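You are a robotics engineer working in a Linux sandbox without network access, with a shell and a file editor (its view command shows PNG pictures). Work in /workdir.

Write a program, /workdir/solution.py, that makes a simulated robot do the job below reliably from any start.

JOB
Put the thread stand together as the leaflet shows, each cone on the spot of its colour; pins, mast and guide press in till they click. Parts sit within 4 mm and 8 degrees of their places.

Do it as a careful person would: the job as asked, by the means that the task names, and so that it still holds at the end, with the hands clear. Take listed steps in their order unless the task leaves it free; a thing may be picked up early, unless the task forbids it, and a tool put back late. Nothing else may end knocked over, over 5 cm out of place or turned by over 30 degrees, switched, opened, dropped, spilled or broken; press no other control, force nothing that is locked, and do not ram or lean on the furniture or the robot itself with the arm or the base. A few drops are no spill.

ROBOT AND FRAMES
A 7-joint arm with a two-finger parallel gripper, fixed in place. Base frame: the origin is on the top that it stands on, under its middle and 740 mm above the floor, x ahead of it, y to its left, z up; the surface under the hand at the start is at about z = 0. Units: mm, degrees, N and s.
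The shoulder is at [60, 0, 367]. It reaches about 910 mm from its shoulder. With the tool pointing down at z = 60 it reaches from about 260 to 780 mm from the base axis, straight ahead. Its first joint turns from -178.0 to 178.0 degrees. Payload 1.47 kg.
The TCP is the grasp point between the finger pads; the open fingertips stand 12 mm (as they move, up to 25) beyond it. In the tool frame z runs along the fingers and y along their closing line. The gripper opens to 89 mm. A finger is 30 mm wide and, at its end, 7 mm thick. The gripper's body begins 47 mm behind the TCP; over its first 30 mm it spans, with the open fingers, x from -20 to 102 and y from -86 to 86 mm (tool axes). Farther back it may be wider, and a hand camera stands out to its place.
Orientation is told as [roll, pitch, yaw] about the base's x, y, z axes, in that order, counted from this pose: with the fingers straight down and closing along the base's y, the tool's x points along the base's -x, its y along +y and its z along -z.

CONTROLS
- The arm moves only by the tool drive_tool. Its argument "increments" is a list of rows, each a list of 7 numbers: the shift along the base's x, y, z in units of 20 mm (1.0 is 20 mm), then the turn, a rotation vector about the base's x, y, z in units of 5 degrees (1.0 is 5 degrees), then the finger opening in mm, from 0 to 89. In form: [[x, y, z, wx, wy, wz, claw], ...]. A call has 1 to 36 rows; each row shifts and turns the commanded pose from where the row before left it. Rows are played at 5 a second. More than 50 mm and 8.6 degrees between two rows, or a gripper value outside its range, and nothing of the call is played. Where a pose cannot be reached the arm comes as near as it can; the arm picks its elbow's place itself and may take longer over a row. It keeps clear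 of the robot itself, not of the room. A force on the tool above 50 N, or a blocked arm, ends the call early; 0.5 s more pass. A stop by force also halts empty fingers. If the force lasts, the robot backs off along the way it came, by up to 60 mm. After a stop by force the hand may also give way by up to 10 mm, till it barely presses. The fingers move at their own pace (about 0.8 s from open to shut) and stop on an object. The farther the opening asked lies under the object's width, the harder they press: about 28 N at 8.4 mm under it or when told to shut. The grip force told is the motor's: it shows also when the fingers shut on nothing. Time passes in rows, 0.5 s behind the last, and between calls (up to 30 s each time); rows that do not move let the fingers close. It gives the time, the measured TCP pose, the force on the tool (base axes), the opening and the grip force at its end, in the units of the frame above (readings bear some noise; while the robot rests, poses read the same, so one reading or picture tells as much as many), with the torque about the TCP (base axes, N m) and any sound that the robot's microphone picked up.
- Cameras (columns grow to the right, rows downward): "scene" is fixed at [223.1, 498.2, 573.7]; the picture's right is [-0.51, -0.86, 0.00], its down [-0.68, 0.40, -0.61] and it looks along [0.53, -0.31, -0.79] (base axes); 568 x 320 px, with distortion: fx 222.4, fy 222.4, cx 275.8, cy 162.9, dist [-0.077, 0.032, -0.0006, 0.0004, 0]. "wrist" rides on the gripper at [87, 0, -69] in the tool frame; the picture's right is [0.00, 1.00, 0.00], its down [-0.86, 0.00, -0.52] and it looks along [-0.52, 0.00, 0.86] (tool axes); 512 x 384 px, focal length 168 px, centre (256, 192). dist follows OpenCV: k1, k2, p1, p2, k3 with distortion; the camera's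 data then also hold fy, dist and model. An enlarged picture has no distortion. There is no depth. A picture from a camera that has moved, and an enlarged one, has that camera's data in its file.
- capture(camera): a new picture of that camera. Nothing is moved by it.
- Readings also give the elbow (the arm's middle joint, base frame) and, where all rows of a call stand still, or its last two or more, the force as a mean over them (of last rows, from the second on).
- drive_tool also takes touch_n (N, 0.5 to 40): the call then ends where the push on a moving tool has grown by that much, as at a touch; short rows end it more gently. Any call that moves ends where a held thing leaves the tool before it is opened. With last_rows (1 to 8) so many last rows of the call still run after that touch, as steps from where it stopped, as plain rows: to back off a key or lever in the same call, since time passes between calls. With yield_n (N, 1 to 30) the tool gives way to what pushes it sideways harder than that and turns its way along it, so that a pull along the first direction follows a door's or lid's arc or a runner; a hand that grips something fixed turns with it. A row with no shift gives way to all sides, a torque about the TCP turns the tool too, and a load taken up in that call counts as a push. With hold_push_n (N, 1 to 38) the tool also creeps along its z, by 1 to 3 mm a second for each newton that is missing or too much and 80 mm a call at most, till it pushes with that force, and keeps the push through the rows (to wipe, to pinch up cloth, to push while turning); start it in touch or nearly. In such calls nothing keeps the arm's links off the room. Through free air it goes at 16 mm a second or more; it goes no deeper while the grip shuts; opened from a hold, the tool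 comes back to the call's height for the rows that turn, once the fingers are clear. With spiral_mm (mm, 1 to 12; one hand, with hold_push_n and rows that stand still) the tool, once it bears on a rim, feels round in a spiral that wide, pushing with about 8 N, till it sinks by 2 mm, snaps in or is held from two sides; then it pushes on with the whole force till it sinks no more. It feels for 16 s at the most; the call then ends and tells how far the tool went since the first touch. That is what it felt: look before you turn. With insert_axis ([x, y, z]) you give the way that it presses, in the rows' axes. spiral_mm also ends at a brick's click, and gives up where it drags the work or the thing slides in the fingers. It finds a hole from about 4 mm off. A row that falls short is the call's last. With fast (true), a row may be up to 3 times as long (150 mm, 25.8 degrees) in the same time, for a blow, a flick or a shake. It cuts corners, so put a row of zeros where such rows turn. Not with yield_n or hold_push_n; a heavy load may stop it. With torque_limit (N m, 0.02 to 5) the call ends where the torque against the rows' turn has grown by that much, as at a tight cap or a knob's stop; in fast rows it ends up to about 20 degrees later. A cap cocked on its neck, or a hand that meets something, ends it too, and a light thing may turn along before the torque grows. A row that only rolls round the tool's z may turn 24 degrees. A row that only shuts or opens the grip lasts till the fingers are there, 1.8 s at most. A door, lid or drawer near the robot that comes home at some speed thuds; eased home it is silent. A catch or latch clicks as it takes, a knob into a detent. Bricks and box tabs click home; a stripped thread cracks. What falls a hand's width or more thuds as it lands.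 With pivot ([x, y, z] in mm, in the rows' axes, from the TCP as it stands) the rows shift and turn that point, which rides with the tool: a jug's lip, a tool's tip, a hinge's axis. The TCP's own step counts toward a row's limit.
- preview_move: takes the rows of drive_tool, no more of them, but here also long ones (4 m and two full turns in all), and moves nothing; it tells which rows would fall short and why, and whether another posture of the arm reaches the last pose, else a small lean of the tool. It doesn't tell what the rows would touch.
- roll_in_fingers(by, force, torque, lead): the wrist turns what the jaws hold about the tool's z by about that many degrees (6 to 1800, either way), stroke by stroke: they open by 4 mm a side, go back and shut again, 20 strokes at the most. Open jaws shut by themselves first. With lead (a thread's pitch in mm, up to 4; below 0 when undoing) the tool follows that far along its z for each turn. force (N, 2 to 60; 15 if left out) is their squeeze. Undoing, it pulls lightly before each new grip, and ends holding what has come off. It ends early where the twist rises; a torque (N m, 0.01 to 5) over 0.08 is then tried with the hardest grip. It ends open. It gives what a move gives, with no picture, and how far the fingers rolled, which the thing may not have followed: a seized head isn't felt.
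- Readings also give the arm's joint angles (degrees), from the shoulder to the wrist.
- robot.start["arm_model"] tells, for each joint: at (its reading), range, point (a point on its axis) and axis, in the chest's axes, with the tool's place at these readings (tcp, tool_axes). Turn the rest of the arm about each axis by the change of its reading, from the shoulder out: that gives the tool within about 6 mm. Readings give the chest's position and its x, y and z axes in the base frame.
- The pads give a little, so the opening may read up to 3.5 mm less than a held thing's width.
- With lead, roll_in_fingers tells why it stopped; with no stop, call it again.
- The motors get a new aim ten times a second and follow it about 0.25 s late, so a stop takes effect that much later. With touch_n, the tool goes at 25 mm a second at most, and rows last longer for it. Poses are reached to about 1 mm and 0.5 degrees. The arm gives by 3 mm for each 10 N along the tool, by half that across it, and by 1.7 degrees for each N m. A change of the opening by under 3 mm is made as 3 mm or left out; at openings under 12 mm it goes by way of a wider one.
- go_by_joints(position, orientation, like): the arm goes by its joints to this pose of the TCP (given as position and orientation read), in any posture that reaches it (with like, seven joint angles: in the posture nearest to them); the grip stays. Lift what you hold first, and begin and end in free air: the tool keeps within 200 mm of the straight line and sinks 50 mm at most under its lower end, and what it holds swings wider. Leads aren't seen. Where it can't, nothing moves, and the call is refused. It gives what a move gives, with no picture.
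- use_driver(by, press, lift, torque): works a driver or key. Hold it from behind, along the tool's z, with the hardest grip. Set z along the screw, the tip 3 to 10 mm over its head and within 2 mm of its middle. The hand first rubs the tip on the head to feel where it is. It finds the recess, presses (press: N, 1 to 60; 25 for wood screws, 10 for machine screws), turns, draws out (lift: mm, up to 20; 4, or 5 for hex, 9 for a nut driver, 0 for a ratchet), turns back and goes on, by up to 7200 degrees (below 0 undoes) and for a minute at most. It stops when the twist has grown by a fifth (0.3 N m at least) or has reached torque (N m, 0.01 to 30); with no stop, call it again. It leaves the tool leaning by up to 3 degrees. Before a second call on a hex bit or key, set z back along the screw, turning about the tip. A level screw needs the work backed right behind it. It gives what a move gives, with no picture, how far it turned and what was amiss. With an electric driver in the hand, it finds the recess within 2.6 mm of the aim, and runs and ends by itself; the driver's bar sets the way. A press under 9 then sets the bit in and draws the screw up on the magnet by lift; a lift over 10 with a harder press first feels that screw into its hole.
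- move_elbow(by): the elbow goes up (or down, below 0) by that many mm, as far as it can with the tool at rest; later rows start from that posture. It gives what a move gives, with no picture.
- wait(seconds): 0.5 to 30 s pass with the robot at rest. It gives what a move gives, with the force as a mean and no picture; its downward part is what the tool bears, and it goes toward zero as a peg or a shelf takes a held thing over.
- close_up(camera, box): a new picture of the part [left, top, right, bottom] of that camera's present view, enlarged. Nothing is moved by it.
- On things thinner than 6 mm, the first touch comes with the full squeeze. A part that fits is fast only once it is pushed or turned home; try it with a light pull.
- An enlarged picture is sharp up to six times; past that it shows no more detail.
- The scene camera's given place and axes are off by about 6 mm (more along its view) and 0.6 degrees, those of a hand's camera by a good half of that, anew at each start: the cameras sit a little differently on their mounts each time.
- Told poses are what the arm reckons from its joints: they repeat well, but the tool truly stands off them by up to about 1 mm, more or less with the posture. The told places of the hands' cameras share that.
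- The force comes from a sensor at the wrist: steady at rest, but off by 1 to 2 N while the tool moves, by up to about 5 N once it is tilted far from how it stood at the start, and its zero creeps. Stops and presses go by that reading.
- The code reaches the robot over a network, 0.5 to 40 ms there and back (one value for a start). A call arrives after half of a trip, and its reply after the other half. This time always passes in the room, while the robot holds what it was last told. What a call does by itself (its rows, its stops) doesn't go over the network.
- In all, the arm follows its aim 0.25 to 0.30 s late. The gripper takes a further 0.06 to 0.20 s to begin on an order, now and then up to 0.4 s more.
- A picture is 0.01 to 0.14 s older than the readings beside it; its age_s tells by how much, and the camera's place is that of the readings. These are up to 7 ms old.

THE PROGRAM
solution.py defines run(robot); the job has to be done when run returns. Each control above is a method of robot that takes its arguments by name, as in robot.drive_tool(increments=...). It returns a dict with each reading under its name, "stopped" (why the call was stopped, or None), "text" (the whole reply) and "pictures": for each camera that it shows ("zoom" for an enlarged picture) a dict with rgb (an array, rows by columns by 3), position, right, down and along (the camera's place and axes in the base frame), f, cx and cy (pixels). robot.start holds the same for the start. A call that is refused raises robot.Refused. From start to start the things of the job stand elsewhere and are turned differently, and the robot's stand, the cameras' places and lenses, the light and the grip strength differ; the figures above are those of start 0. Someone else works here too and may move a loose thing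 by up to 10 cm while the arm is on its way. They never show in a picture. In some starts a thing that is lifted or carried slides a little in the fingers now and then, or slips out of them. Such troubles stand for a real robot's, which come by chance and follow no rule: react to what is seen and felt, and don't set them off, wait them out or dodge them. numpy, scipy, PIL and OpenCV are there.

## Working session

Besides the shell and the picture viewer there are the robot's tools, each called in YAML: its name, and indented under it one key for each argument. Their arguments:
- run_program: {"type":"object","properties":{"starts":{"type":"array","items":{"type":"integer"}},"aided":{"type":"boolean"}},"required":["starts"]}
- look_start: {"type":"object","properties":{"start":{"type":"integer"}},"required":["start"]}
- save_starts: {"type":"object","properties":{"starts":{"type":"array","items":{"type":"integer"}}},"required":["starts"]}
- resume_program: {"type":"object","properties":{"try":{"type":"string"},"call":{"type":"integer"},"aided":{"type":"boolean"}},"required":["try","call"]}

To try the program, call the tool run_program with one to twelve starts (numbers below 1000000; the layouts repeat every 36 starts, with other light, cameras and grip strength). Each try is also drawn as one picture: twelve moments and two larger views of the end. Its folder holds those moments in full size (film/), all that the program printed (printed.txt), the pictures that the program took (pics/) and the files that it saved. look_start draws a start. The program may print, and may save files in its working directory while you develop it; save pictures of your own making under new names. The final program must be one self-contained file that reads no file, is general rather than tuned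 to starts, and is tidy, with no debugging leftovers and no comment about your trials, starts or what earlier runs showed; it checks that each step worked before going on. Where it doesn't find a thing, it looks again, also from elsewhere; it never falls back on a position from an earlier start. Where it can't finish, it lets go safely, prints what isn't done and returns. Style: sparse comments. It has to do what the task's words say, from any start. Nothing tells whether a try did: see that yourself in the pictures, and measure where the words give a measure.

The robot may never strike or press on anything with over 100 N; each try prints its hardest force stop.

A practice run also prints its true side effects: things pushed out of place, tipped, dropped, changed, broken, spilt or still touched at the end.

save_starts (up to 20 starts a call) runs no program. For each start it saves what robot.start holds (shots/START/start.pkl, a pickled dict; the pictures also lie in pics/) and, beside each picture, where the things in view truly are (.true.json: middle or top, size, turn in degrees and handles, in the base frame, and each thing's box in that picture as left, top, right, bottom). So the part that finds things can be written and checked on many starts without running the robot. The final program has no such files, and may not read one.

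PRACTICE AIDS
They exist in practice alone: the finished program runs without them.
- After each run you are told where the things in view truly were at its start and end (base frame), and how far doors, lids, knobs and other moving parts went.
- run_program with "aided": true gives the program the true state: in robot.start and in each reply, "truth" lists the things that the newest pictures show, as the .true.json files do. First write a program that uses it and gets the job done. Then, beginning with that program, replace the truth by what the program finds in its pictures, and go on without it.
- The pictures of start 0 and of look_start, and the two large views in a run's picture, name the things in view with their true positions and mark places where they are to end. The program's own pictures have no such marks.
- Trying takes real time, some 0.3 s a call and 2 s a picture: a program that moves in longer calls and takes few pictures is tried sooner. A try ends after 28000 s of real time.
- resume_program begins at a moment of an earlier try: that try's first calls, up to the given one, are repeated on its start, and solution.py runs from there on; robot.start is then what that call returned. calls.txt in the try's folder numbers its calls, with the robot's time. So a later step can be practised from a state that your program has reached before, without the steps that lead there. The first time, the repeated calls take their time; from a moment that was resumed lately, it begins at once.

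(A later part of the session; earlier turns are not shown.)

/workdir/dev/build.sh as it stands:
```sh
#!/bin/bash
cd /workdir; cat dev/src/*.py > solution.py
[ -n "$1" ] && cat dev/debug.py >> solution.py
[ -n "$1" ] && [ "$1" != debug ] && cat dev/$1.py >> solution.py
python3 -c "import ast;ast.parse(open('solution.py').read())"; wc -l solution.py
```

```bash
cd /workdir; cat dev/src/6_job.py
```

```text
# ---------------------------------------------------------------- getting about and looking

# Rounds of a search: radius, height, yaw against the bearing, and the bearings.
SURVEYS = ((340, 380, 90, np.arange(-112.0, 113, 28)), (470, 340, 90, np.arange(-98.0, 99, 28)))
SURVEY_BOXES = ((110, 0, 322, 159), (110, 90, 322, 249), (300, 0, 512, 159), (300, 90, 512, 249))
WATCHED = ("base", "holder", "red", "blue", "guide")


class Scout:
    """Knows where the things are, and moves the hand among them."""

    def __init__(self, robot):
        self.robot = robot
        self.arm, self.hand = Arm(robot.start), Hand(robot)
        self.mount = np.eye(4)
        self.things = [Thing("stand", np.eye(4))] + [
            Thing(kind) for kind in ("base", "leaflet", "wall", "red", "blue", "board", "pin", "pin", "mast",
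                                     "holder", "holder", "guide")]
        self.base, self.board, leaflet, wall = (self.all(kind)[0] for kind in ("base", "board", "leaflet", "wall"))
        wall.carrier, wall.seat = leaflet, np.eye(4)
        for part, x in zip(self.all("pin") + self.all("mast"), (-60, 0, 60)):
            part.carrier, part.seat = self.board, shift(x, 0, 9)
        self.planner = Planner(self.arm, self.things)
        self.first_views, self.views, self.doubted = {}, [], set()
        self.calibrations = 0

    def all(self, kind):
        return [t for t in self.things if t.kind == kind]

    def riders(self, carrier):
        return [t for t in self.things if t.carrier is carrier]

    def place(self, thing, pose):
        thing.pose = pose
        for rider in self.riders(thing):
            rider.pose = None if pose is None else pose @ rider.seat

    def forget(self, thing):
        if thing.pose is None:
            return
        if thing.carrier is not None:
            thing.hints = [(thing.carrier, thing.seat)]
        if thing.carrier is self.board:
            self.forget(self.board)
        thing.was, thing.carrier = thing.pose if thing.pose is not None else self.board.was, None
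        self.place(thing, None)

    def lost(self):
        return [t for t in self.things if t.pose is None and t.carrier is None]

    def take_posture(self):
        hand, arm = self.hand, self.arm
        hand.follow(line(hand.pose, shift(z=max(0, 400 - hand.pose[2, 3])) @ hand.pose))
        here = arm.polar(hand.pose)
        inward = here.copy()
        inward[1] = np.clip(here[1], 330, 380)
        hand.follow(arm.sweep(here, inward))
        goal = arm.pose([here[0], 340, 410, 90, 0, 0])
        if not hand.change_posture(goal, arm.solve(goal[None])[0][0]):
            raise Setback("the arm cannot take up its working posture")

    def tidy_posture(self):
        """Brings the elbow back up when it has wandered, if there is room for that."""
        hand = self.hand
        joints, spare = self.arm.solve(hand.pose[None])
        now = np.array(hand.reply["joint angles"])
        elbow = self.arm.chain(np.array([now, joints[0]]))[0][:, 3]
        astray = np.linalg.norm(elbow[0] - elbow[1]) > 50 or abs(now[2]) > 45
        if astray and spare[0] > 3 and self.planner.room(hand.pose[None], hand.opening, self.planner.others())[0] > 45:
            hand.change_posture(hand.pose, joints[0])

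    def travel(self, goal, wary=True):
        """Goes to the goal by a free way; when wary, it looks round before it comes down."""
        hand = self.hand
        opening = hand.opening if hand.held is None else hand.width
        legs = self.planner.route(hand.pose, goal, opening, hand.held, hand.hold)
        if legs is None or not hand.possible(np.concatenate(legs)):
            raise NoWay("there is no free way")
        up, across, down = legs
        hand.follow(up)
        hand.follow(across)
        if hand.held is None:
            self.tidy_posture()
        if wary:
            hand.rest()
            if self.audit([self.picture(0, 0, *self.frame_size())]):
                raise Setback("something has been moved")
        hand.follow(down)

    def frame_size(self):
        return np.array(self.robot.start["pictures"]["wrist"]["rgb"].shape[1::-1])

    def picture(self, *box):
        reply = self.robot.close_up(camera="wrist", box=[int(v) for v in box])
        return View(reply["pictures"]["zoom"], self.hand.pose, self.hand.width, self.mount)

    def look(self, points, margin):
        """An enlarged picture that holds the points with a margin (mm) around them."""
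        self.hand.rest()
        camera, size = self.robot.start["pictures"]["wrist"], self.frame_size()
        p = apply(inverse(self.hand.pose @ CAMERA @ self.mount), np.atleast_2d(points))
        depth = np.maximum(p[:, 2:], 20)
        at = (camera["cx"], camera["cy"]) + camera["f"] * p[:, :2] / depth
        low = np.clip((at - camera["f"] * margin / depth).min(0), 0, size)
        high = np.clip((at + camera["f"] * margin / depth).max(0), 0, size)
        span = np.clip(4 * np.ceil(((high - low) * (1, 4 / 3)).max() / 4), 88, size[0]) * np.array([1, 0.75])
        corner = np.clip((low + high - span) // 2, 0, size - span)
        return self.picture(*corner, *(corner + span))

    def look_at(self, thing, margin):
        return self.look(apply(thing.pose, part_skin(thing.kind)), margin)

    def look_round(self, thing, distance, margin):
        """Pictures of the thing from up to three sides."""
        angles = np.array(list(product(range(0, 360, 15), (0, -15, 15, -30, 30, 45))))
        poses = np.array([shift(*thing.middle) @ aimed(*a) @ shift(z=-distance) for a in angles])
        things = self.planner.others(self.hand.held)
        costs = self.planner.price(poses, self.hand.opening, things) + abs(angles[:, 1]) / 30
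        costs += 0.2 * np.maximum(0, 35 - self.planner.room(poses, self.hand.opening, things))
        chosen = []
        while len(chosen) < 3 and np.isfinite(costs.min()):
            best = costs.argmin()
            chosen.append(poses[best])
            costs += 10 * np.maximum(0, 1 - abs(wrap(angles[:, 0] - angles[best, 0])) / 110)
        views = []
        for pose in sorted(chosen, key=lambda pose: -self.arm.polar(pose)[3]):
            with suppress(NoWay):
                self.travel(pose, wary=False)
                views.append(self.look_at(thing, margin))
        return views

    def sight(self, thing, spread, margin=12):
        """Looks at the thing from here and brings its pose up to date."""
        view, others = self.look_at(thing, margin), self.planner.others(thing)
        pose, seen = match(thing, [view], spread, others=others)
        if seen > (0.35 if thing.upright else 0.25):
            self.place(thing, pose)
        elif view.shows(thing, others) and (thing.kind not in RODS or seen < 0.15):
            thing.missed_at.append(thing.pose)
            raise Lost(thing)

    def audit(self, views):
        """Forgets the loose things that the views should show and don't; True if there are any."""
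        gone = []
        for thing in self.planner.others(self.hand.held, *self.doubted):
            if thing.kind in WATCHED and thing.carrier is None:
                others = self.planner.others(thing)
                shown = [view for view in views_of(thing, views) if view.shows(thing, others)]
                if shown and match(thing, shown, (2, 2, 0, 0, 0, 2), others=others)[1] < 0.3:
                    gone.append(thing)
        for thing in gone:
            self.doubted.add(thing)
            self.forget(thing)
        return bool(gone)

    def survey(self, radius, height, yaw, bearings):
        views = []
        here = self.arm.polar(self.hand.pose)[0]
        for around in sorted(bearings, reverse=bool(here > np.mean(bearings))):
            with suppress(NoWay):
                self.travel(self.arm.pose([around, radius, height, yaw, 15, 0]), wary=False)
                self.hand.rest()
                for box in SURVEY_BOXES:
                    views.append(self.picture(*box))
                    first = self.first_views.setdefault((radius, around, box), views[-1])
                    views[-1].before = None if first is views[-1] else first
        return views

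    def locate(self):
        """Looks for what is lost: near its last place first, then all round, then from elsewhere."""
        rounds = list(SURVEYS)
        last = [bearing(t.was[:3, 3] - self.arm.hub) for t in self.lost() if t.was is not None]
        if last:
            *station, bearings = rounds.pop(0)
            near = abs(bearings - np.clip(last[0], -97, 97)) < 43
            rounds[:0] = (*station, bearings[near]), (*station, bearings[~near])
        views = []
        while self.lost():
            if not rounds:
                raise Unfinished(f"the {NAMES[self.lost()[0].kind]} cannot be found")
            views += self.survey(*rounds.pop(0))
            if not self.calibrations and not self.calibrate_roughly(views):
                continue
            self.audit(views)
            for thing in self.lost():
                if not rounds:
                    thing.missed_at.clear()
                self.identify(thing, views)
            self.views = views
        for view in self.first_views.values():
            view.things = view.things or [Thing(t.kind, t.pose) for t in self.planner.others()]

    def identify(self, thing, views):
        known, riders = self.planner.others(), self.riders(thing)
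        hints = [carrier.pose @ seat for carrier, seat in thing.hints if carrier.pose is not None]
        chart = Chart(views, known)
        for fallen in (False, True) if thing.was is None else (True,):
            ways = rests(thing.kind, fallen)
            for seen, pose in candidates(thing, chart, ways, riders, hints)[:3]:
                plain = abs(pose[2, 3]) < 0.01
                if seen > 0.25 and not plain:
                    seen, pose = self.examine(thing, pose, ways, hints)
                if seen > (0.4 if not plain else 0.25 if riders and thing.was is None else 0.5):
                    return self.place(thing, pose)
        if thing is self.board:
            self.place(thing, thing.was)

    def examine(self, thing, pose, ways, hints):
        """Makes out from close by how a fallen part lies."""
        seen = 0.0
        for _ in range(2):
            guess = Thing(thing.kind, pose)
            thing.pose = pose
            views = self.look_round(thing, 100 + HEIGHT[thing.kind] / 3, 30)
            thing.pose = None
            chart = Chart(views, self.planner.others(), guess.middle, (150, 150))
            near = [hint for hint in hints if apart(hint, pose) < 30]
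            found = views and candidates(thing, chart, ways, hints=near, guesses=[pose])
            if not found:
                break
            seen, pose = found[0]
            if seen < 0.4 or np.linalg.norm(Thing(thing.kind, pose).middle - guess.middle) < 25:
                break
        grounded = resting(thing.kind, pose)
        return seen, grounded if grounded[2, 3] > pose[2, 3] else pose

    def calibrate_roughly(self, views):
        self.base.pose = Chart(views, self.planner.others()).peaks(SIGNS["base"], np.eye(4), 1)[0][1]
        if calibrate(self.base, views_of(self.base, views, 20), self.mount) < 0.5:
            self.base.pose, self.mount[:] = None, np.eye(4)
            return False
        self.calibrations = 1
        return True

    def calibrate_closely(self):
        close, mount = self.look_round(self.base, 130, 15), self.mount.copy()
        calibrate(self.base, views_of(self.base, self.views, 20) + close, self.mount)
        if match(self.base, close, (1, 1, 0, 0, 0, 1))[1] < 0.5:
            self.mount[:] = mount
            raise Lost(self.base)
        self.calibrations = 2
        feet = [apply(t.pose, part_skin(t.kind)) for t in self.things if t.kind not in ("wall", "stand")]
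        self.planner.table = ConvexHull(np.vstack([*feet, ring(128, 0)])[:, :2]).equations


# ---------------------------------------------------------------- the job

NAMES = {"pin": "spool pin", "mast": "mast", "holder": "cone holder", "red": "red cone", "blue": "blue cone",
         "guide": "thread guide", "base": "base", "board": "parts board", "leaflet": "leaflet"}
SEAT_Z = {"pin": BASE_TOP - PEG, "mast": BASE_TOP - PEG, "holder": BASE_TOP, "red": 25.8, "blue": 25.8, "guide": 195.2}
CLICKING = ("pin", "mast", "guide")
SLIDES = (0, 15, 30)
SWINGS = (0, -3, 3, -6, 6, -9, 9, -13, 13)
# Where the mouth of a seat is felt for: across and along the fingers' closing line.
SEARCH = ((0, 0), (2, 0), (-2, 0), (0, 2), (0, -2), (4, 0), (-4, 0), (6.5, 0), (-6.5, 0))


class Job(Scout):
    def push(self, depth, limit):
        """Pushes down by small steps, giving way sideways, till the depth, the force or a click.

        Then it takes back what the arm has only bent by. Returns how deep it got.
        """
        hand = self.hand
        hand.rest()
        zero, start = hand.force, hand.pose[:3, 3]
        force, sent, given, stride, anchor = np.zeros(3), np.zeros(3), np.zeros(2), 0.8, start[:2]
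        leeway = 6 if hand.held is not None and hand.held.kind in RODS else 14
        for _ in range(int(depth + 1.2 * limit) + 12):
            here, across = hand.pose[:2, 3], np.hypot(*force[:2])
            side, down = 0.7 * (anchor - here), np.clip((limit - force[2]) / 4, 0.6, 1.4)
            if force[2] > 1.2 and across > max(0.7, 0.12 * force[2]):
                stride = 0.5 * stride if given @ force[:2] < 0 else min(1.3 * stride, 0.9)
                side = given = force[:2] / across * np.clip(0.13 * across, stride, 1.5)
                anchor, down = here, 0.4
            move = np.append(np.clip(side, -1.5, 1.5), -down)
            if not hand.step(move):
                return start[2] - hand.pose[2, 3]
            force, sent = hand.force - zero, sent + move
            moved = hand.pose[:3, 3] - start
            if hand.clicked or force[2] >= limit or -moved[2] > depth or np.hypot(*moved[:2]) > leeway:
                break
        if np.linalg.norm(force) > 2:
            hand.step(moved - sent)
        return -moved[2]

    def sight_base(self):
        self.sight(self.base, (4, 4, 0, 0, 0, 2))

    def sight_loose(self, part, error):
        self.sight(part, (error, error, 0, 0, 0, 0 if part.kind in ROUND and part.upright else error), 2.5 * error + 5)

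    def sight_held(self, swings=(0,)):
        """Measures how the part has slid or swung in the fingers."""
        hand, part, grasp = self.hand, self.hand.held, self.hand.grasp
        contact = hand.pose @ shift(z=grasp.reach) @ turn("y", -grasp.lean)
        slides, along = ((0,), 1) if grasp.sideways else (SLIDES, 7)
        starts = [contact @ turn("y", swing) @ inverse(contact) @ hand.pose @ hand.usual_hold @ shift(z=-slide)
                  for swing, slide in product(swings, slides)]
        view = self.look(apply(np.array(starts), part_skin(part.kind)).reshape(-1, 3), 10)
        roll = 0.8 if part.kind in TAPERED else 0.5 if grasp.sideways else 0.25

        def best_fit(poses, swing):
            spread = (0.6, 0.35, along, roll, swing, 0 if part.kind in ROUND else 0.4)
            fits = [match(Thing(part.kind, pose), [view], spread, contact, self.planner.others(part)) for pose in poses]
            return max(fits, key=lambda fit: fit[1] - 0.003 * apart(fit[0], part.pose))

        pose, seen = best_fit(starts, 1.3)
        if seen < 0.6 and not grasp.sideways:
            swung = best_fit([pose, part.pose], 6)
            if swung[1] > seen + 0.08:
                pose, seen = swung
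        if seen > 0.4:
            part.pose, hand.hold = pose, inverse(hand.pose) @ pose

    def feel_held(self, seat):
        """Finds the lower end of a rod that is held from the side, by standing it on the base beside its hole."""
        hand, part = self.hand, self.hand.held
        goal = self.holding_pose(seat)
        beside = shift(*-22 * goal[:2, 2] / np.hypot(*goal[:2, 2]), PEG + 35) @ goal
        hand.clicked = False
        touched = hand.feel(beside) and self.push(48, 4) < 48
        if touched:
            part.pose = shift(z=BASE_TOP - part.pose[2, 3]) @ part.pose
            hand.hold = hand.usual_hold = inverse(hand.pose) @ part.pose
            self.sight_held(SWINGS)
            hand.usual_hold = hand.hold
        hand.feel(shift(z=25) @ hand.pose, 20, 5)
        return touched and hand.feel(shift(z=PEG + 25) @ self.holding_pose(seat))

    def holding_pose(self, seat):
        """The tool pose near the present one that brings the held part to the seat."""
        hand = self.hand
        spin = bearing((inverse(seat) @ hand.pose @ hand.hold)[:3, 0])
        if hand.held.kind not in ROUND:
            spin = 180 * round(spin / 180)
        return seat @ turn("z", spin) @ inverse(hand.hold)

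    def plan(self, part, seat):
        """A grasp with which the part can be brought to the seat, or else to a free place on the table."""
        hand, planner = self.hand, self.planner
        for direct in (True, False):
            placings = partial(planner.seatings, part, seat=seat) if direct else \
                partial(planner.layings, part, spots=planner.free_spots(part))
            for grasp, above in planner.transfers(part, placings, direct)[:20]:
                pick = part.pose @ grasp.come
                way = planner.route(hand.pose, pick @ shift(z=-STANDOFF), opening_for(part))
                back = way and planner.route(shift(z=LIFT) @ pick, above, LOOSE[part.kind], part, inverse(grasp.hold))
                if back and hand.possible(np.concatenate([*way, line(way[-1][-1], pick), *back])):
                    return grasp
        return None

    def shove(self, part):
        """Pushes a part that the fingers can't get round to where there is more room."""
        hand = self.hand
        for first, last in self.planner.shoves(part)[:6]:
            with suppress(NoWay):
                self.travel(first @ shift(z=-40))
                hand.grip(0)
                if hand.feel(first, 4, 3):
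                    hand.feel(last, 7, 4)
                    hand.feel(line(hand.pose, first, 3)[1], 10)
                hand.feel(hand.pose @ shift(z=-40), 10, 5)
                return

    def take(self, part, seat):
        hand = self.hand
        hand.grip(opening_for(part))
        for _ in range(4):
            grasp, planned = self.plan(part, seat), part.pose
            if grasp is None:
                if part.carrier is None:
                    self.shove(part)
                raise Lost(part)
            self.travel(part.pose @ grasp.come @ shift(z=-STANDOFF))
            self.sight_loose(part, 6)
            if apart(planned, part.pose) < 7 and np.linalg.norm(step_between(planned, part.pose)[1]) < 6:
                break
        for back in (STANDOFF / 2, 0):
            if not hand.feel(part.pose @ grasp.come @ shift(z=-back), 5, 5):
                hand.feel(hand.pose @ shift(z=-30), 20, 5)
                raise Lost(part)
            if back:
                self.sight_loose(part, 2)
        hand.settle(part.pose @ grasp.come)
        hand.grip(0)
        low, high = WIDTH[part.kind]
        if not low < hand.width < high:
            hand.grip(opening_for(part))
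            hand.feel(hand.pose @ shift(z=-STANDOFF), 8, 5)
            raise Lost(part)
        if part.kind == "mast" and (hand.width > 14) != (grasp.spin % 180 == 0):
            grasp = Grasp(grasp.height, grasp.spin + 90, grasp.lean, grasp.reach, grasp.cost)
        part.hints = [(part.carrier, part.seat)] if part.carrier is not None else []
        part.carrier, part.fast = None, False
        hand.held, hand.grasp = part, grasp
        hand.hold = hand.usual_hold = inverse(grasp.hold)
        way_out = part.pose[:3, 2] if part.upright else np.array([0, 0, 1])
        hand.feel(shift(*LIFT * way_out) @ hand.pose, 20, 5)

    def carry(self, poses, costs, above):
        """Brings the held part above the best of the places that can be reached; None if there is none."""
        yaw = self.arm.polar(self.hand.pose)[3]
        costs = costs + [abs(self.arm.polar(pose)[3] - yaw) / 400 for pose in poses]
        for i in np.argsort(costs)[:min(12, np.isfinite(costs).sum())]:
            with suppress(NoWay):
                self.travel(shift(z=above) @ poses[i])
                return poses[i]

    def set_down(self, seat=None):
        """Leaves the held part on a free place of the table."""
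        hand, part = self.hand, self.hand.held
        goal = self.carry(*self.planner.stagings(part, inverse(hand.hold), seat))
        if goal is None:
            raise NoWay("there is no place to set it down")
        hand.feel(shift(z=-2) @ goal, 3, 3)
        self.release()
        part.hints = []
        self.forget(part)

    def put(self, offset):
        """Lowers the held part on the seat under it; False if it won't go on."""
        hand, part = self.hand, self.hand.held
        stroke = STROKE[part.kind]
        if hand.grasp.sideways and not self.feel_held(self.base.pose @ offset):
            return False
        for gap in (8, 5):
            self.sight_base()
            self.sight_held()
            goal = self.holding_pose(self.base.pose @ offset)
            if not hand.feel(shift(z=stroke + gap) @ goal):
                hand.feel(shift(z=20) @ hand.pose, 20, 5)
                return False
        for across in SEARCH:
            aim = turn("z", bearing(goal[:3, 1]) + 90)[:3, :2] @ across
            hand.settle(shift(*aim[:2], stroke + 4) @ goal, hand.hold[:3, 3])
            if self.lower(part, offset[2, 3]):
                part.carrier, part.seat, part.fast = self.base, offset, hand.clicked
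                return True
            hand.feel(shift(z=stroke + 4) @ goal, 10)
            self.sight_held()
            goal = self.holding_pose(self.base.pose @ offset)
        hand.feel(shift(z=20) @ hand.pose, 20, 5)
        return False

    def lower(self, part, height):
        """Feels the part into the mouth of its seat and on to the end; False if it sticks on the way."""
        hand, stroke = self.hand, STROKE[part.kind]

        def left():
            return part.pose[2, 3] - height

        hand.clicked, gap = False, left() - stroke
        if self.push(gap + 7, 9) < gap + (1.5 if part.kind in CLICKING else 3.5):
            return False
        for _ in range(5):
            if left() < 15 or hand.feel(shift(z=5 - left()) @ hand.pose, 3, 3):
                break
            self.push(8, 12)
        if not hand.clicked:
            self.push(left() + 5, 25 if part.kind in CLICKING else 5)
        near = 6.5 if part.kind in CLICKING else 3
        if not hand.clicked and left() > near:
            self.sight_held()
        return hand.clicked or left() < near

    def release(self):
        hand, part = self.hand, self.hand.held
        hand.held = None
        hand.grip(max(LOOSE[part.kind], hand.width + 12))
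        hand.feel(hand.pose @ shift(z=-STANDOFF), 6, 5)

    def press(self, part):
        """Presses on the part's top with the shut fingertips till it clicks."""
        hand = self.hand
        top = apply(part.pose, (0, 0, HEIGHT[part.kind]))
        angles = np.array(list(product(range(0, 360, 10), (0, -6, 6, -12))))
        poses = np.array([shift(*top) @ aimed(*a) @ shift(z=-fingertip(0)) for a in angles])
        costs = self.planner.price(poses, 0, self.planner.others(part), shift(z=40) @ poses) + abs(angles[:, 1]) / 2
        costs += [np.linalg.norm(step_between(hand.pose, pose)[1]) / 150 for pose in poses]
        if not np.isfinite(costs.min()):
            raise NoWay("there is no room to press on it")
        goal = inverse(part.pose) @ poses[costs.argmin()]
        self.travel(shift(z=40) @ part.pose @ goal)
        self.sight_base()
        hand.grip(0)
        hand.feel(shift(z=8) @ part.pose @ goal)
        hand.settle(shift(z=8) @ part.pose @ goal, (0, 0, 25))
        hand.clicked = False
        self.push(12, 48)
        part.fast = hand.clicked
        hand.feel(shift(z=40) @ part.pose @ goal, 10)
        hand.grip(LOOSE[part.kind])
        if not part.fast:
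            raise Lost(part)

    def sits(self, part, pose, offset, high=3.5):
        """Whether the part, at that pose, is on the seat."""
        there = inverse(self.base.pose @ offset) @ pose
        askew = part.kind not in ROUND and abs(there[0, 0]) < np.cos(np.radians(7))
        return np.hypot(*there[:2, 3]) < 3 and -4 < there[2, 3] < high and there[2, 2] > np.cos(np.radians(6)) and not askew

    def inspect(self, part):
        self.sight_base()
        slack, lean = (0.5, 2.0) if part.kind in RODS else (1.5, 0.7)
        spread = (slack, slack, 0.5 if part.fast else 4, lean, lean, 0 if part.kind in ROUND else 2)
        pose, seen = match(part, [self.look_at(part, 10)], spread, part.pose, self.planner.others(part))
        if seen < 0.3 or not self.sits(part, pose, part.seat):
            raise Lost(part)

    def deliver(self, part, offset):
        seatings = self.planner.seatings(part, inverse(self.hand.hold), self.base.pose @ offset)
        return self.carry(*seatings) is not None and self.put(offset)

    def install(self, part, offset):
        hand, seat = self.hand, self.base.pose @ offset
        found_on_seat = hand.held is None and part.carrier is None and \
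            self.sits(part, part.pose, offset, 7 if part.kind in CLICKING else 3.5)
        if found_on_seat:
            part.carrier, part.seat, part.pose = self.base, offset, seat
            if part.fast or part.kind not in CLICKING:
                return
        if part.carrier is not self.base:
            if hand.held is None:
                self.take(part, seat)
            part.hints.append((self.base, offset))
            if not (hand.grasp.firm and any(self.deliver(part, offset) for _ in range(2))):
                self.set_down(seat)
                raise Setback(f"the {NAMES[part.kind]} does not go on")
            self.release()
            self.place(self.base, self.base.pose)
        if part.kind in CLICKING and not part.fast:
            self.press(part)
        self.inspect(part)

    def accomplish(self, step):
        """Puts on the step's first part; a cramped one waits for its fellow, which may be in its way."""
        self.doubted.clear()
        for attempt in range(12):
            self.planner.variety = 1.5 * max(0, attempt - 2)
            try:
                self.locate()
                if self.calibrations < 2:
                    self.calibrate_closely()
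                part = step[0][0]
                if part.kind in TAPERED and self.hand.held is None and self.planner.cramped(part):
                    step.reverse()
                part, x = step[0]
                return self.install(part, shift(x, 0, SEAT_Z[part.kind]))
            except Lost as lost:
                self.forget(lost.args[0])
                reason = f"the {NAMES[lost.args[0].kind]} is not where it should be"
            except Setback as setback:
                reason = str(setback)
        raise Unfinished(reason)

    def let_go(self):
        with suppress(Setback):
            if self.hand.held is not None:
                self.set_down()
        if self.hand.held is not None:
            with suppress(Setback):
                self.hand.feel(shift(z=-self.hand.pose[2, 3]) @ self.hand.pose, 3, 5)
                self.release()

    def run(self):
        spots, middle = SPOT_X.values(), (0,)
        steps = [list(zip(parts, places)) for parts, places in (
            (self.all("pin"), spots), (self.all("mast"), middle), (self.all("holder"), spots),
            ([self.all(colour)[0] for colour in SPOT_X], spots), (self.all("guide"), middle))]
        try:
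            self.take_posture()
            for step in steps:
                while step:
                    self.accomplish(step)
                    step.pop(0)
        except (Unfinished, Setback, self.robot.Refused) as trouble:
            self.let_go()
            undone = ", ".join(NAMES[part.kind] for step in steps for part, _ in step)
            print(f"Stopped: {trouble}. Not put on: {undone}.")
        else:
            print("The thread stand is together.")
        self.hand.feel(shift(z=60) @ self.hand.pose, 10, 5)


def run(robot):
    warnings.filterwarnings("ignore", "Gimbal lock")
    Job(robot).run()
```

```bash
cd /workdir; cat dev/src/2_arm.py; cat dev/debug.py; cat dev/sum.sh; cat dev/fin.py
```

```text
# ---------------------------------------------------------------- arm

class Arm:
    """The arm's joints, for postures with the elbow up."""

    def __init__(self, start):
        model, chest = start["arm_model"], np.array(start["chest position"], float)
        self.at = np.array(model["at"], float)
        self.range = np.array(model["range"], float)
        self.points = np.array(model["point"], float) + chest
        self.axes = np.array(model["axis"], float)
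        self.axes /= np.linalg.norm(self.axes, axis=1)[:, None]
        self.tool = shift(*(np.array(model["tcp"]) + chest))
        self.tool[:3, :3] = Rotation.from_matrix(np.transpose(model["tool_axes"])).as_matrix()
        self.hub = self.points[0] * (1, 1, 0)

    def chain(self, joints):
        R, t = np.tile(np.eye(3), (len(joints), 1, 1)), np.zeros((len(joints), 3))
        points, axes = [], []
        for point, axis, angle in zip(self.points, self.axes, np.radians(joints - self.at).T):
            points.append(R @ point + t)
            axes.append(R @ axis)
            K = np.cross(np.eye(3), axis)
            R = R @ (np.eye(3) + np.sin(angle)[:, None, None] * K + (1 - np.cos(angle))[:, None, None] * (K @ K))
            t = points[-1] - R @ point
        return np.stack(points, 1), np.stack(axes, 1), R @ self.tool[:3, :3], R @ self.tool[:3, 3] + t

    def solve(self, poses):
        """Joint angles for the poses, and how many degrees they keep from trouble."""
        joints = np.tile([0.0, 0, 0, 115, 0, 65, 0], (len(poses), 1))
        joints[:, 0] = bearing(poses[:, :3, 3] - 150 * poses[:, :3, 2] - self.hub)
        joints[:, 6] = wrap(joints[:, 0] - bearing(poses[:, :3, 1]) - 90)
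        free = [0, 1, 3, 4, 5, 6]
        for damping in np.geomspace(2000, 5, 22):
            points, axes, R, tcp = self.chain(joints)
            error = np.c_[poses[:, :3, 3] - tcp, 150 * np.cross(R, poses[:, :3, :3], axis=1).sum(2)]
            J = np.concatenate([np.cross(axes, tcp[:, None] - points), 300 * axes], 2)[:, free]
            step = np.linalg.solve(J @ J.swapaxes(1, 2) + damping * np.eye(6), J @ error[..., None])[..., 0]
            joints[:, free] += np.degrees(step * np.minimum(1, 0.35 / (abs(step).max(1) + 1e-9))[:, None])
        joints[:, 6] = wrap(joints[:, 6])
        spare = np.minimum(joints - self.range[:, 0], self.range[:, 1] - joints).min(1)
        spare = np.minimum.reduce([spare, joints[:, 3] - 3, joints[:, 5] - 5, 120 - abs(joints[:, 4])])
        return joints, np.where(np.linalg.norm(error, axis=1) < 1.0, spare, -99.0)

    def links(self, poses, joints):
        """Middles of balls of 50 mm radius that fill the wrist and the forearm."""
        points = self.chain(joints)[0]
        elbow, wrist = points[:, 3], points[:, 4]
        flange = poses[:, :3, 3] - 245 * poses[:, :3, 2]
        return np.stack([flange, (flange + wrist) / 2] +
                        [wrist + s * (elbow - wrist) for s in (0, 0.15, 0.3, 0.45, 0.6)], 1)

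    def polar(self, pose):
        """Bearing, radius, height, yaw against the bearing, lean and roll of a tool pose."""
        p = pose[:3, 3] - self.hub
        yaw, roll, lean = Rotation.from_matrix((pose @ DOWN)[:3, :3]).as_euler("ZXY", degrees=True)
        return np.array([bearing(p), np.hypot(p[0], p[1]), p[2], wrap(yaw - bearing(p)), -lean, roll])

    def pose(self, polar):
        around, radius, height, yaw, lean, roll = polar
        return shift(*self.hub) @ turn("z", around) @ shift(radius, 0, height) @ aimed(yaw, lean, roll)

    def sweep(self, a, b):
        """Tool poses from one set of polar values to another."""
        change = abs(b - a)
        length = np.linalg.norm([np.radians(change[0]) * max(a[1], b[1]), change[1], change[2]])
        n = int(max(1, length / 12, (abs(b[0] + b[3] - a[0] - a[3]) + change[4] + change[5]) / 3.5)) + 1
        return np.array([self.pose(a + (b - a) * s) for s in np.linspace(0, 1, n + 1)])


class Hand:
    """Sends moves to the robot and keeps its newest readings."""

    def __init__(self, robot):
        self.robot, self.reply = robot, robot.start
        self.opening = 89.0
        self.held = self.hold = self.usual_hold = self.grasp = None
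        self.clicked = False

    @property
    def pose(self):
        T = shift(*self.reply["position"])
        T[:3, :3] = Rotation.from_euler("xyz", self.reply["orientation"], degrees=True).as_matrix()
        return T @ turn("y", 180)

    @property
    def force(self):
        return np.array(self.reply["ft_force"], float)

    @property
    def width(self):
        return float(self.reply["width"])

    def take(self, reply):
        self.reply = reply
        heard = [row for row in reply["text"].splitlines() if row.startswith("heard")]
        self.clicked |= any("snap" in row or "click" in row for row in heard)
        if self.held is not None:
            self.held.pose = self.pose @ self.hold
            if self.width < 2 or "left the tool" in (reply["stopped"] or ""):
                part, self.held = self.held, None
                raise Lost(part)
        return reply

    def rows(self, path, mm, degrees):
        rows, last = [], self.pose
        for i, pose in enumerate(path):
            if i + 1 < len(path):
                move, spin = step_between(last, path[i + 1])
                if np.linalg.norm(move) <= mm and np.linalg.norm(spin) <= degrees:
                    continue
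            move, spin = step_between(last, pose)
            n = int(max(np.linalg.norm(move) / (mm + 5), np.linalg.norm(spin) / (degrees + 0.4))) + 1
            rows += [[*(move / 20 / n), *(spin / 5 / n), self.opening]] * n
            last = pose
        return rows

    def drive(self, rows, **options):
        """Plays the rows; False if a touch or a force ended them."""
        for i in range(0, len(rows), 36):
            reply = self.take(self.robot.drive_tool(increments=rows[i:i + 36], **options))
            if reply["stopped"]:
                return False
        return True

    def follow(self, path):
        if max(np.linalg.norm(step_between(self.pose, pose)) for pose in path) < 1.5:
            return
        if not self.drive(self.rows(path, 36, 8)) or apart(self.pose, path[-1]) > 8:
            raise Setback("the arm did not get through")

    def feel(self, goal, touch=4.0, mm=4.0):
        """Goes straight to the goal; False if it touched something first."""
        return self.drive(self.rows(line(self.pose, goal, mm / 2, 1), mm, 3), touch_n=touch)

    def step(self, move, spin=(0, 0, 0), **options):
        n = int(max(np.linalg.norm(move) / 15, np.linalg.norm(spin) / 5)) + 1
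        return self.drive([[*np.divide(move, 20 * n), *np.divide(spin, 5 * n), self.opening]] * n, **options)

    def settle(self, goal, point=(0, 0, 0)):
        """Takes out what is left between the goal and the pose, as it shows at a point of the tool."""
        for _ in range(3):
            move, spin = step_between(self.pose, goal)
            miss = apply(goal, point) - apply(self.pose, point)
            if np.linalg.norm(spin) > 0.6:
                self.step(move, spin)
            elif np.linalg.norm(miss[:2]) > 0.45 or abs(miss[2]) > 1:
                self.step(miss)

    def grip(self, opening):
        if abs(opening - self.opening) > 0.5:
            self.opening = float(opening)
            self.drive([[0.0] * 6 + [self.opening]] * 2)

    def rest(self):
        self.take(self.robot.wait(seconds=0.5))

    def possible(self, path):
        for size in (1, 1.5, 2.5, 4):
            rows = self.rows(path, 60 * size, 15 * size)
            if len(rows) <= 36:
                break
        try:
            return "would fall short" not in self.robot.preview_move(increments=rows)["text"]
        except self.robot.Refused:
            return True

    def change_posture(self, pose, joints):
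        angles = Rotation.from_matrix((pose @ turn("y", 180))[:3, :3]).as_euler("xyz", degrees=True)
        try:
            self.take(self.robot.go_by_joints(position=pose[:3, 3].tolist(), orientation=angles.tolist(),
                                              like=joints.tolist()))
        except self.robot.Refused:
            return False
        return not self.reply["stopped"]




# ======== development aids (not part of the final program)
import pickle as _pk, traceback as _tb
_F = open('log.txt', 'w')
_REC = []
_KIND = {'thread stand base': 'base', 'cone holder': 'holder', 'red thread cone': 'red', 'blue thread cone': 'blue', 'spool pin': 'pin', 'stand mast': 'mast', 'thread guide': 'guide', 'leaflet': 'leaflet', 'parts board': 'board'}
def log(*a): print(*a, file=_F, flush=True)
def _r(v, n=1): return np.round(np.asarray(v, float), n).tolist()
class _Spy:
    def __init__(s, robot): s._r = robot; s.start = robot.start; s.Refused = robot.Refused; s.truth = robot.start.get('truth', []); s.n = 0; s.last = None
    def __getattr__(s, name):
        def call(**k):
            s.n += 1
            r = getattr(s._r, name)(**k)
            if 'truth' in r: s.truth = r['truth']
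            if name == 'close_up': s.last = r['pictures']['zoom']
            x = [l for l in r['text'].split('\n') if l.startswith(('heard', 'out of', 'would fall', 'stopped'))]
            if 'position' in r and name != 'wait':
                log('   #%d' % s.n, name[:5], len(k.get('increments', [])) if len(k.get('increments', [])) != 1 else _r(np.array(k['increments'][0][:3]) * 20), r['position'], 'F', r['ft_force'], 'w', r['width'], r['grasp_force'], ' '.join(l[:70] for l in x))
            elif x: log('   #%d' % s.n, name[:5], ' '.join(l[:170] for l in x))
            return r
        return call
def _true(job, thing):
    c = [t for t in job.robot.truth if _KIND.get(t['name']) == thing.kind]
    return min(c, key=lambda t: np.linalg.norm(np.array(t['centre']) - thing.middle)) if c and thing.pose is not None else None
_pic0 = Job.picture
def _picture(self, *box):
    v = _pic0(self, *box)
    p = dict(self.robot.last); p['rgb'] = cv2.imencode('.png', p['rgb'])[1]
    v.index = len(_REC)
    _REC.append(dict(n=self.robot.n, pic=p, tool=v.tool, opening=v.opening, mount=self.mount.copy(), truth=self.robot.truth, things=[(t.kind, None if t.pose is None else t.pose.copy()) for t in self.things], calls=[]))
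    return v
Job.picture = _picture
_match0 = match
def match(thing, views, spread, frame=None, others=(), whole=False):
    pose, seen = _match0(thing, views, spread, frame, others, whole)
    if views and _JOB:
        _REC[views[-1].index]['calls'].append(dict(kind=thing.kind, start=thing.pose.copy(), spread=spread, frame=frame, pose=pose, seen=seen, views=[v.index for v in views], others=[(t.kind, t.pose.copy()) for t in others]))
        got = Thing(thing.kind, pose); t = _true(_JOB[0], got); mv, sp = step_between(thing.pose, pose)
        log(' fit' if tuple(spread) != (2, 2, 0, 0, 0, 2) else ' aud', 'v%d' % views[-1].index, 'n%d' % len(views), thing.kind, 'seen %.2f' % seen, 'at', _r(got.middle), 'tilt %.0f' % np.degrees(np.arccos(np.clip(pose[2, 2], -1, 1))), 'moved', _r(mv), _r(sp), *(('err', _r(got.middle - t['centre']), 'tilt', t['tilt'], 'dyaw', _r((bearing(pose[:3, 0]) - t['yaw'] + 90) % 180 - 90) if thing.kind not in ROUND else '') if t else ()))
    return pose, seen
_JOB = []
def _trace(name):
    f = getattr(Job, name)
    def g(self, *a, **k):
        log('>', name, *[x.kind if isinstance(x, Thing) else x for x in a if not isinstance(x, (np.ndarray, list))], 'call', self.robot.n)
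        try: r = f(self, *a, **k)
        except (Setback, Unfinished) as e:
            log('! ', name, type(e).__name__, *[x.kind if isinstance(x, Thing) else x for x in e.args]); raise
        if name in ('push', 'lower', 'put', 'calibrate_roughly'): log('<', name, r)
        if name == 'plan' and r: log('< plan', r.height, r.spin, r.lean, _r(r.reach), r.firm)
        return r
    setattr(Job, name, g)
for _n in ('install', 'plan', 'take', 'put', 'push', 'lower', 'press', 'release', 'calibrate_roughly', 'calibrate_closely', 'survey', 'identify', 'examine', 'set_down', 'inspect', 'forget', 'shove', 'feel_held'):
    if hasattr(Job, _n): _trace(_n)
def run(robot):
    job = Job(_Spy(robot)); _JOB.append(job)
    try: job.run()
    except Exception: log(_tb.format_exc()); print(_tb.format_exc()[-600:])
    log('mount', _r(job.mount[:3, 3], 2), _r(Rotation.from_matrix(job.mount[:3, :3]).as_rotvec(degrees=True), 2))
    _pk.dump(_REC, open('rec.pkl', 'wb'))
#!/bin/bash
# brief of runs: troubles
for d in /workdir/runs/$1*; do echo "== $(basename $d) $(grep -c snap $d/log.txt) snaps: $(grep -v '^$' $d/printed.txt | head -2 | cut -c1-110 | tr '\n' ' ')"
grep -E '^!  (install|calib)|^> (forget|set_down|shove|make_room|press)|lower False|thud|left the tool|its limit' $d/log.txt | grep -v "^   #.*touch" | cut -c1-130 | head -${2:-8}; done
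import sys; sys.path.insert(0,'/workdir/dev')
from off import *
for d in sorted(sum([glob.glob('/workdir/runs/%s*'%p) for p in sys.argv[1:]],[])):
    try: rec=pickle.load(open(d+'/rec.pkl','rb'))
    except Exception: continue
    last={}
    for r in rec:
        for t in r['truth']:
            k=KIND.get(t['name'])
            if k=='base': base=t
    out=[]
    B=shift(*base['centre'][:2])@turn('z',base['yaw'])
    for k in ('holder','red','blue'):
        for x in (64,-64):
            seat=apply(B,(x,0,0)); c=None
            for r in rec:
                for t in r['truth']:
                    if KIND.get(t['name'])==k and np.hypot(*(np.array(t['centre'])-seat)[:2])<10 and t['centre'][2]<80: c=t
            if c: out.append('%s %.1f z%.0f t%.0f'%(k[0],np.hypot(*(np.array(c['centre'])-seat)[:2]),c['centre'][2],c['tilt']))
    print(os.path.basename(d),' | '.join(out))
```

```bash
cd /workdir; cat dev/src/1_geom.py
```

```text
"""Assembles the thread stand: pins, mast, cone holders, cones, guide."""
import warnings
from contextlib import suppress
from functools import lru_cache, partial
from itertools import product

import cv2
import numpy as np
from scipy.spatial import ConvexHull
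from scipy.spatial.transform import Rotation


class Unfinished(Exception):
    """The job cannot be done."""


class Setback(Exception):
    """A step did not work; it may be tried again."""


class NoWay(Setback):
    """A move cannot be made; nothing has moved."""


class Lost(Setback):
    """A thing is not where it was thought to be."""


# ---------------------------------------------------------------- frames

DOWN = np.diag([1.0, -1.0, -1.0, 1.0])


def shift(x=0.0, y=0.0, z=0.0):
    T = np.eye(4)
    T[:3, 3] = x, y, z
    return T


def turn(axis, degrees):
    i, j = {"x": (1, 2), "y": (2, 0), "z": (0, 1)}[axis]
    c, s = np.cos(np.radians(degrees)), np.sin(np.radians(degrees))
    T = np.eye(4)
    T[i, i], T[i, j], T[j, i], T[j, j] = c, -s, s, c
    return T


def nudge(v):
    """The pose of three shifts (mm) and a rotation vector (degrees)."""
    T = shift(*v[:3])
    T[:3, :3] = cv2.Rodrigues(np.radians(np.asarray(v[3:6], float)))[0]
    return T


def aimed(yaw, lean=0.0, roll=0.0):
    """Fingers down, camera side towards yaw, fingers leaning towards that side."""
    return turn("z", yaw) @ turn("x", roll) @ turn("y", -lean) @ DOWN


def apply(T, points):
    return np.asarray(points) @ np.swapaxes(T[..., :3, :3], -1, -2) + (
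        T[..., None, :3, 3] if T.ndim > 2 else T[:3, 3])


def inverse(T):
    return np.linalg.inv(T)


def wrap(degrees):
    return (degrees + 180.0) % 360.0 - 180.0


def bearing(v):
    return np.degrees(np.arctan2(v[..., 1], v[..., 0]))


def step_between(A, B):
    """Shift and rotation vector, in base axes, that take pose A to pose B."""
    spin = Rotation.from_matrix(B[:3, :3] @ A[:3, :3].T).as_rotvec(degrees=True)
    return B[:3, 3] - A[:3, 3], spin


def apart(A, B):
    return np.linalg.norm(A[:3, 3] - B[:3, 3])


def line(A, B, mm=10.0, degrees=4.0):
    move, spin = step_between(A, B)
    n = int(max(1, np.ceil(np.linalg.norm(move) / mm), np.ceil(np.linalg.norm(spin) / degrees)))
    share = np.linspace(0, 1, n + 1)[:, None]
    path = np.tile(np.eye(4), (n + 1, 1, 1))
    path[:, :3, :3] = Rotation.from_rotvec(share * spin, degrees=True).as_matrix() @ A[:3, :3]
    path[:, :3, 3] = A[:3, 3] + share * move
    return path


# ---------------------------------------------------------------- shapes

class Piece:
    """A convex piece; its tone tells how it stands out in a picture."""

    def __init__(self, corners, tone=None, solid=True):
        hull = ConvexHull(np.asarray(corners, float))
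        self.corners = hull.points[hull.vertices]
        self.planes = np.unique(hull.equations.round(3), axis=0)
        self.faces = hull.points[hull.simplices]
        self.tone, self.solid = tone, solid


def ring(radius, z, x=0.0, n=36):
    a = np.linspace(0, 2 * np.pi, n, endpoint=False)
    return np.c_[x + radius * np.cos(a), radius * np.sin(a), np.full(n, z)]


def lathe(profile, x=0.0, n=36):
    return np.vstack([ring(r, z, x, n) for r, z in profile])


def box(xs, ys, zs):
    return np.array([(x, y, z) for x in xs for y in ys for z in zs], float)


def axis_points(*heights):
    return box((0,), (0,), heights)


def slab(half_x, half_y, *zs):
    return box((-half_x, half_x), (-half_y, half_y), zs)


def rounded(xs, half_y, radius, z):
    middles = box((xs[0] + radius, xs[1] - radius), (radius - half_y, half_y - radius), (0,))
    return np.vstack([ring(radius, z, n=12) + m for m in middles])


def mark(radius, z, tone, x=0.0):
    return Piece(lathe([(radius, z), (radius, z + 0.05)], x, 48), tone, solid=False)


def skin(pieces, spacing):
    """Points spread over the surfaces of the pieces."""
    points = [p.corners for p in pieces if p.solid]
    for a, b, c in np.concatenate([p.faces for p in pieces if p.solid]):
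        n = int(max(np.linalg.norm(b - a), np.linalg.norm(c - a), np.linalg.norm(c - b)) * 2 / spacing) + 1
        i, j = np.nonzero(np.add.outer(np.arange(n + 1), np.arange(n + 1)) <= n)
        points.append(a + np.outer(i, b - a) / n + np.outer(j, c - a) / n)
    points = np.vstack(points)
    return points[np.unique(np.floor(points / spacing), axis=0, return_index=True)[1]]


BASE_TOP = 21.2
BOARD_TOP = 22.0
SPOT_X = {"red": 64.0, "blue": -64.0}
PEG = 12.5
HEIGHT = {"pin": 95.0, "mast": 203.0, "holder": 45.0, "red": 100.0, "blue": 100.0, "guide": 22.0}


def cone_shape(colour):
    return [Piece(lathe([(24, 0), (24, 5)], n=24), "any"),
            Piece(lathe([(24, 5), (27.6, 7.6), (19.7, 90), (11.7, 92.8)]), colour),
            Piece(lathe([(11.7, 92.8), (10.7, 100)]), "any"),
            mark(7.8, 100, "hole")]


def mast_shape():
    pieces = [Piece(np.vstack([slab(4.5, 6.5, 0), slab(6, 8, 1.5, 13)]), "mirror"),
              Piece(slab(8.2, 10.2, 13, 19.5), "dark"),
              Piece(np.vstack([slab(6, 8, 19.5, 201.9), slab(4.9, 6.9, 203)])),
              Piece(slab(4.9, 6.9, 203, 203.05), "pale", solid=False)]
    for side in (-1, 1):
        pieces += [Piece(box((6 * side, 6.05 * side), (-8, 8), (19.5, 201.9)), "mirror", solid=False),
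                   Piece(box((-6, 6), (8 * side, 8.05 * side), (19.5, 201.9)), "mirror", solid=False)]
    return pieces


def guide_shape():
    pieces = [Piece(slab(10.95, 12.9, 0.1, 21.3), "dark")]
    for side in (-1, 1):
        rod = lathe([(1.65, 11 * side), (1.65, 56 * side)], n=8)
        pieces += [Piece(apply(shift(z=17.4) @ turn("y", 90), rod), "any"),
                   Piece(lathe([(7.4, 15.9), (8.55, 17.4), (7.4, 18.9)], 64.1 * side, 8), "any")]
    return pieces


def base_shape():
    def oval(*zs):
        return np.vstack([ring(52, z, x, 48) for z in zs for x in SPOT_X.values()])
    pieces = [Piece(oval(0, BASE_TOP - 0.8)), Piece(oval(BASE_TOP - 0.8, BASE_TOP - 0.7), "pale", solid=False)]
    for colour, x in SPOT_X.items():
        pieces += [mark(35.9, BASE_TOP, colour, x), mark(8.1, BASE_TOP - 0.05, "pale", x)]
    return pieces


LEAFLET_FACE = np.array([(x, y, z) for x in (-210, 210) for y, z in ((0, 4.6), (146.5, 256))], float)

SHAPES = {
    "base": base_shape(),
    "pin": [Piece(lathe([(3.5, 0), (4.9, 1.5), (4.9, 13)], n=24), "mirror"),
            Piece(lathe([(7.5, 13), (7.5, 14.8)], n=24)),
            mark(7.3, 15, "any"), mark(7.3, 12.8, "any"), mark(3.4, -0.1, "any"),
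            Piece(lathe([(5, 15), (5, 93), (3.1, 95)], n=24), "mirror"),
            mark(3.1, 95, "pale")],
    "mast": mast_shape(),
    "holder": [Piece(lathe([(29, 0), (29, 4)]), "dark"),
               Piece(lathe([(19.1, 4), (14, 43)]), "dark"),
               Piece(lathe([(14, 43), (11.5, 45)])),
               mark(5.4, 45, "hole")],
    "red": cone_shape("red"),
    "blue": cone_shape("blue"),
    "guide": guide_shape(),
    "board": [Piece(slab(85, 40, 0, BOARD_TOP), "mirror")],
    "leaflet": [Piece(np.vstack([LEAFLET_FACE, LEAFLET_FACE + (0, 2, 0)]), "pale"),
                Piece(box((-210, 210), (0, 193), (0, 4))), Piece(box((-210, 210), (148, 193), (240, 265)))],
    "wall": [Piece(box((-1500, 1500), (190, 400), (0, 1500)))],
    "stand": [Piece(box((-138, 139), (-132, 216), (67, 102))),
              Piece(lathe([(128, 0), (128, 67)], n=16)),
              Piece(lathe([(64, 101), (52, 260), (62, 420)], 60, 16)),
              Piece(lathe([(30, 101), (30, 1200)], n=12) + (-95, 160, 0))],
}


def fingertip(opening):
    """How far the fingertips stand beyond the TCP."""
    return np.sqrt(58.0 ** 2 - (opening / 2 - 7.5) ** 2) - 33.0


@lru_cache(None)
def hand_shape(opening):
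    pieces = [Piece(np.vstack([rounded((-21, 30), 44, 8, -46), rounded((-23, 31), 51, 10, -56),
                               rounded((-28, 34), 51, 14, -95), rounded((-37, 37), 45, 24, -150)])),
              Piece(box((-55, -25), (-16, 16), (-118, -81))),
              Piece(lathe([(38, -150), (38, -190)], n=16)),
              Piece(box((-10, 10), (-53, 53), (-179, -157))),
              Piece(np.vstack([box((33,), (-5, 5), (-130, -114)), box((84,), (-5, 5), (-98, -84))])),
              Piece(apply(shift(93, 0, -81) @ turn("y", -31), slab(13, 13, -13, 12)))]
    gap, tip = opening / 2, fingertip(opening)
    knuckle = np.interp(opening, (0, 10, 45, 89), (53, 57, 72, 87))
    back = np.interp(opening, (0, 10, 45, 89), (-42, -44, -52, -70))
    for side in (-1, 1):
        parts = [box((-16, 16), (gap, gap + 7), (tip - 40, tip)),
                 box((-9, 9), (gap + 7, gap + 13), (tip - 42, tip - 10)),
                 np.vstack([box((-15, 15), (gap + 5, gap + 19), (tip - 52, tip - 40)),
                            box((-15, 15), (13, 27), (-62,))]),
                 np.vstack([box((-11, 11), (gap + 17,), (tip - 42,)), box((-7, 7), (knuckle,), (back - 4, back + 5)),
                            box((-7, 7), (40,), (back - 22,))])]
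        pieces += [Piece(p * (1, side, 1)) for p in parts]
    return pieces


@lru_cache(None)
def hand_skin(opening):
    return skin(hand_shape(opening), 8.0)


@lru_cache(None)
def hand_corners(opening):
    points = hand_skin(opening)
    return points[ConvexHull(points).vertices]


@lru_cache(None)
def part_skin(kind):
    return skin(SHAPES[kind], 7.0)


class Thing:
    """Its pose is None while it is lost. A part that sits in a carrier has its seat there."""

    def __init__(self, kind, pose=None, riders=()):
        self.kind, self.pose, self.was = kind, pose, None
        self.carrier = self.seat = None
        self.fast, self.hints, self.missed_at = False, [], []
        self.pieces = SHAPES[kind] + [Piece(apply(rider.seat, piece.corners), piece.tone, piece.solid)
                                      for rider in riders for piece in rider.pieces]

    @property
    def middle(self):
        return apply(self.pose, (0, 0, HEIGHT.get(self.kind, 2 * BASE_TOP) / 2))

    @property
    def upright(self):
        return self.pose[2, 2] > 0.94


def resting(kind, pose, level=0.0):
    """The pose, moved up or down till the thing touches the level."""
    return shift(z=level - apply(pose, part_skin(kind))[:, 2].min()) @ pose


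def halo(thing):
    """The room that a loose thing may take up if it has been moved unseen."""
    around = Thing(thing.kind, shift(*thing.middle[:2]))
    around.pieces = [Piece(lathe([(125, 0), (125, 2 * thing.middle[2])], n=12))]
    return around


def clearance(points, things, radius=0.0, far=None):
    """For each row of points, the least room to the things and the table; with far, to the things alone."""
    flat = points.reshape(-1, 3).astype(np.float32)
    room = np.minimum(60 + radius, flat[:, 2] + 12) if far is None else np.full(len(flat), far, np.float32)
    reach = (far or 40) + radius
    x, y, z = np.ascontiguousarray(flat.T)
    for thing in things:
        for piece in thing.pieces:
            if not piece.solid:
                continue
            corners = apply(thing.pose, piece.corners)
            low, high = corners.min(0) - reach, corners.max(0) + reach
            near = np.flatnonzero((z < high[2]) & (x > low[0]) & (x < high[0]) & (y > low[1]) & (y < high[1]))
            planes = (piece.planes @ inverse(thing.pose)).astype(np.float32)
            for part in np.array_split(near, len(near) // 20000 + 1):
                room[part] = np.minimum(room[part], (planes[:, :3] @ flat[part].T + planes[:, 3:]).max(0))
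    return room.reshape(points.shape[:-1]).min(-1) - radius
```

```bash
cd /workdir; cp -r dev/src dev/src_v5; dev/build.sh debug; du -sh runs; df -h /workdir | tail -1
```

```text
1830 solution.py
4.5G	runs
/dev/vda        252G  6.0G   76G   8% /
```

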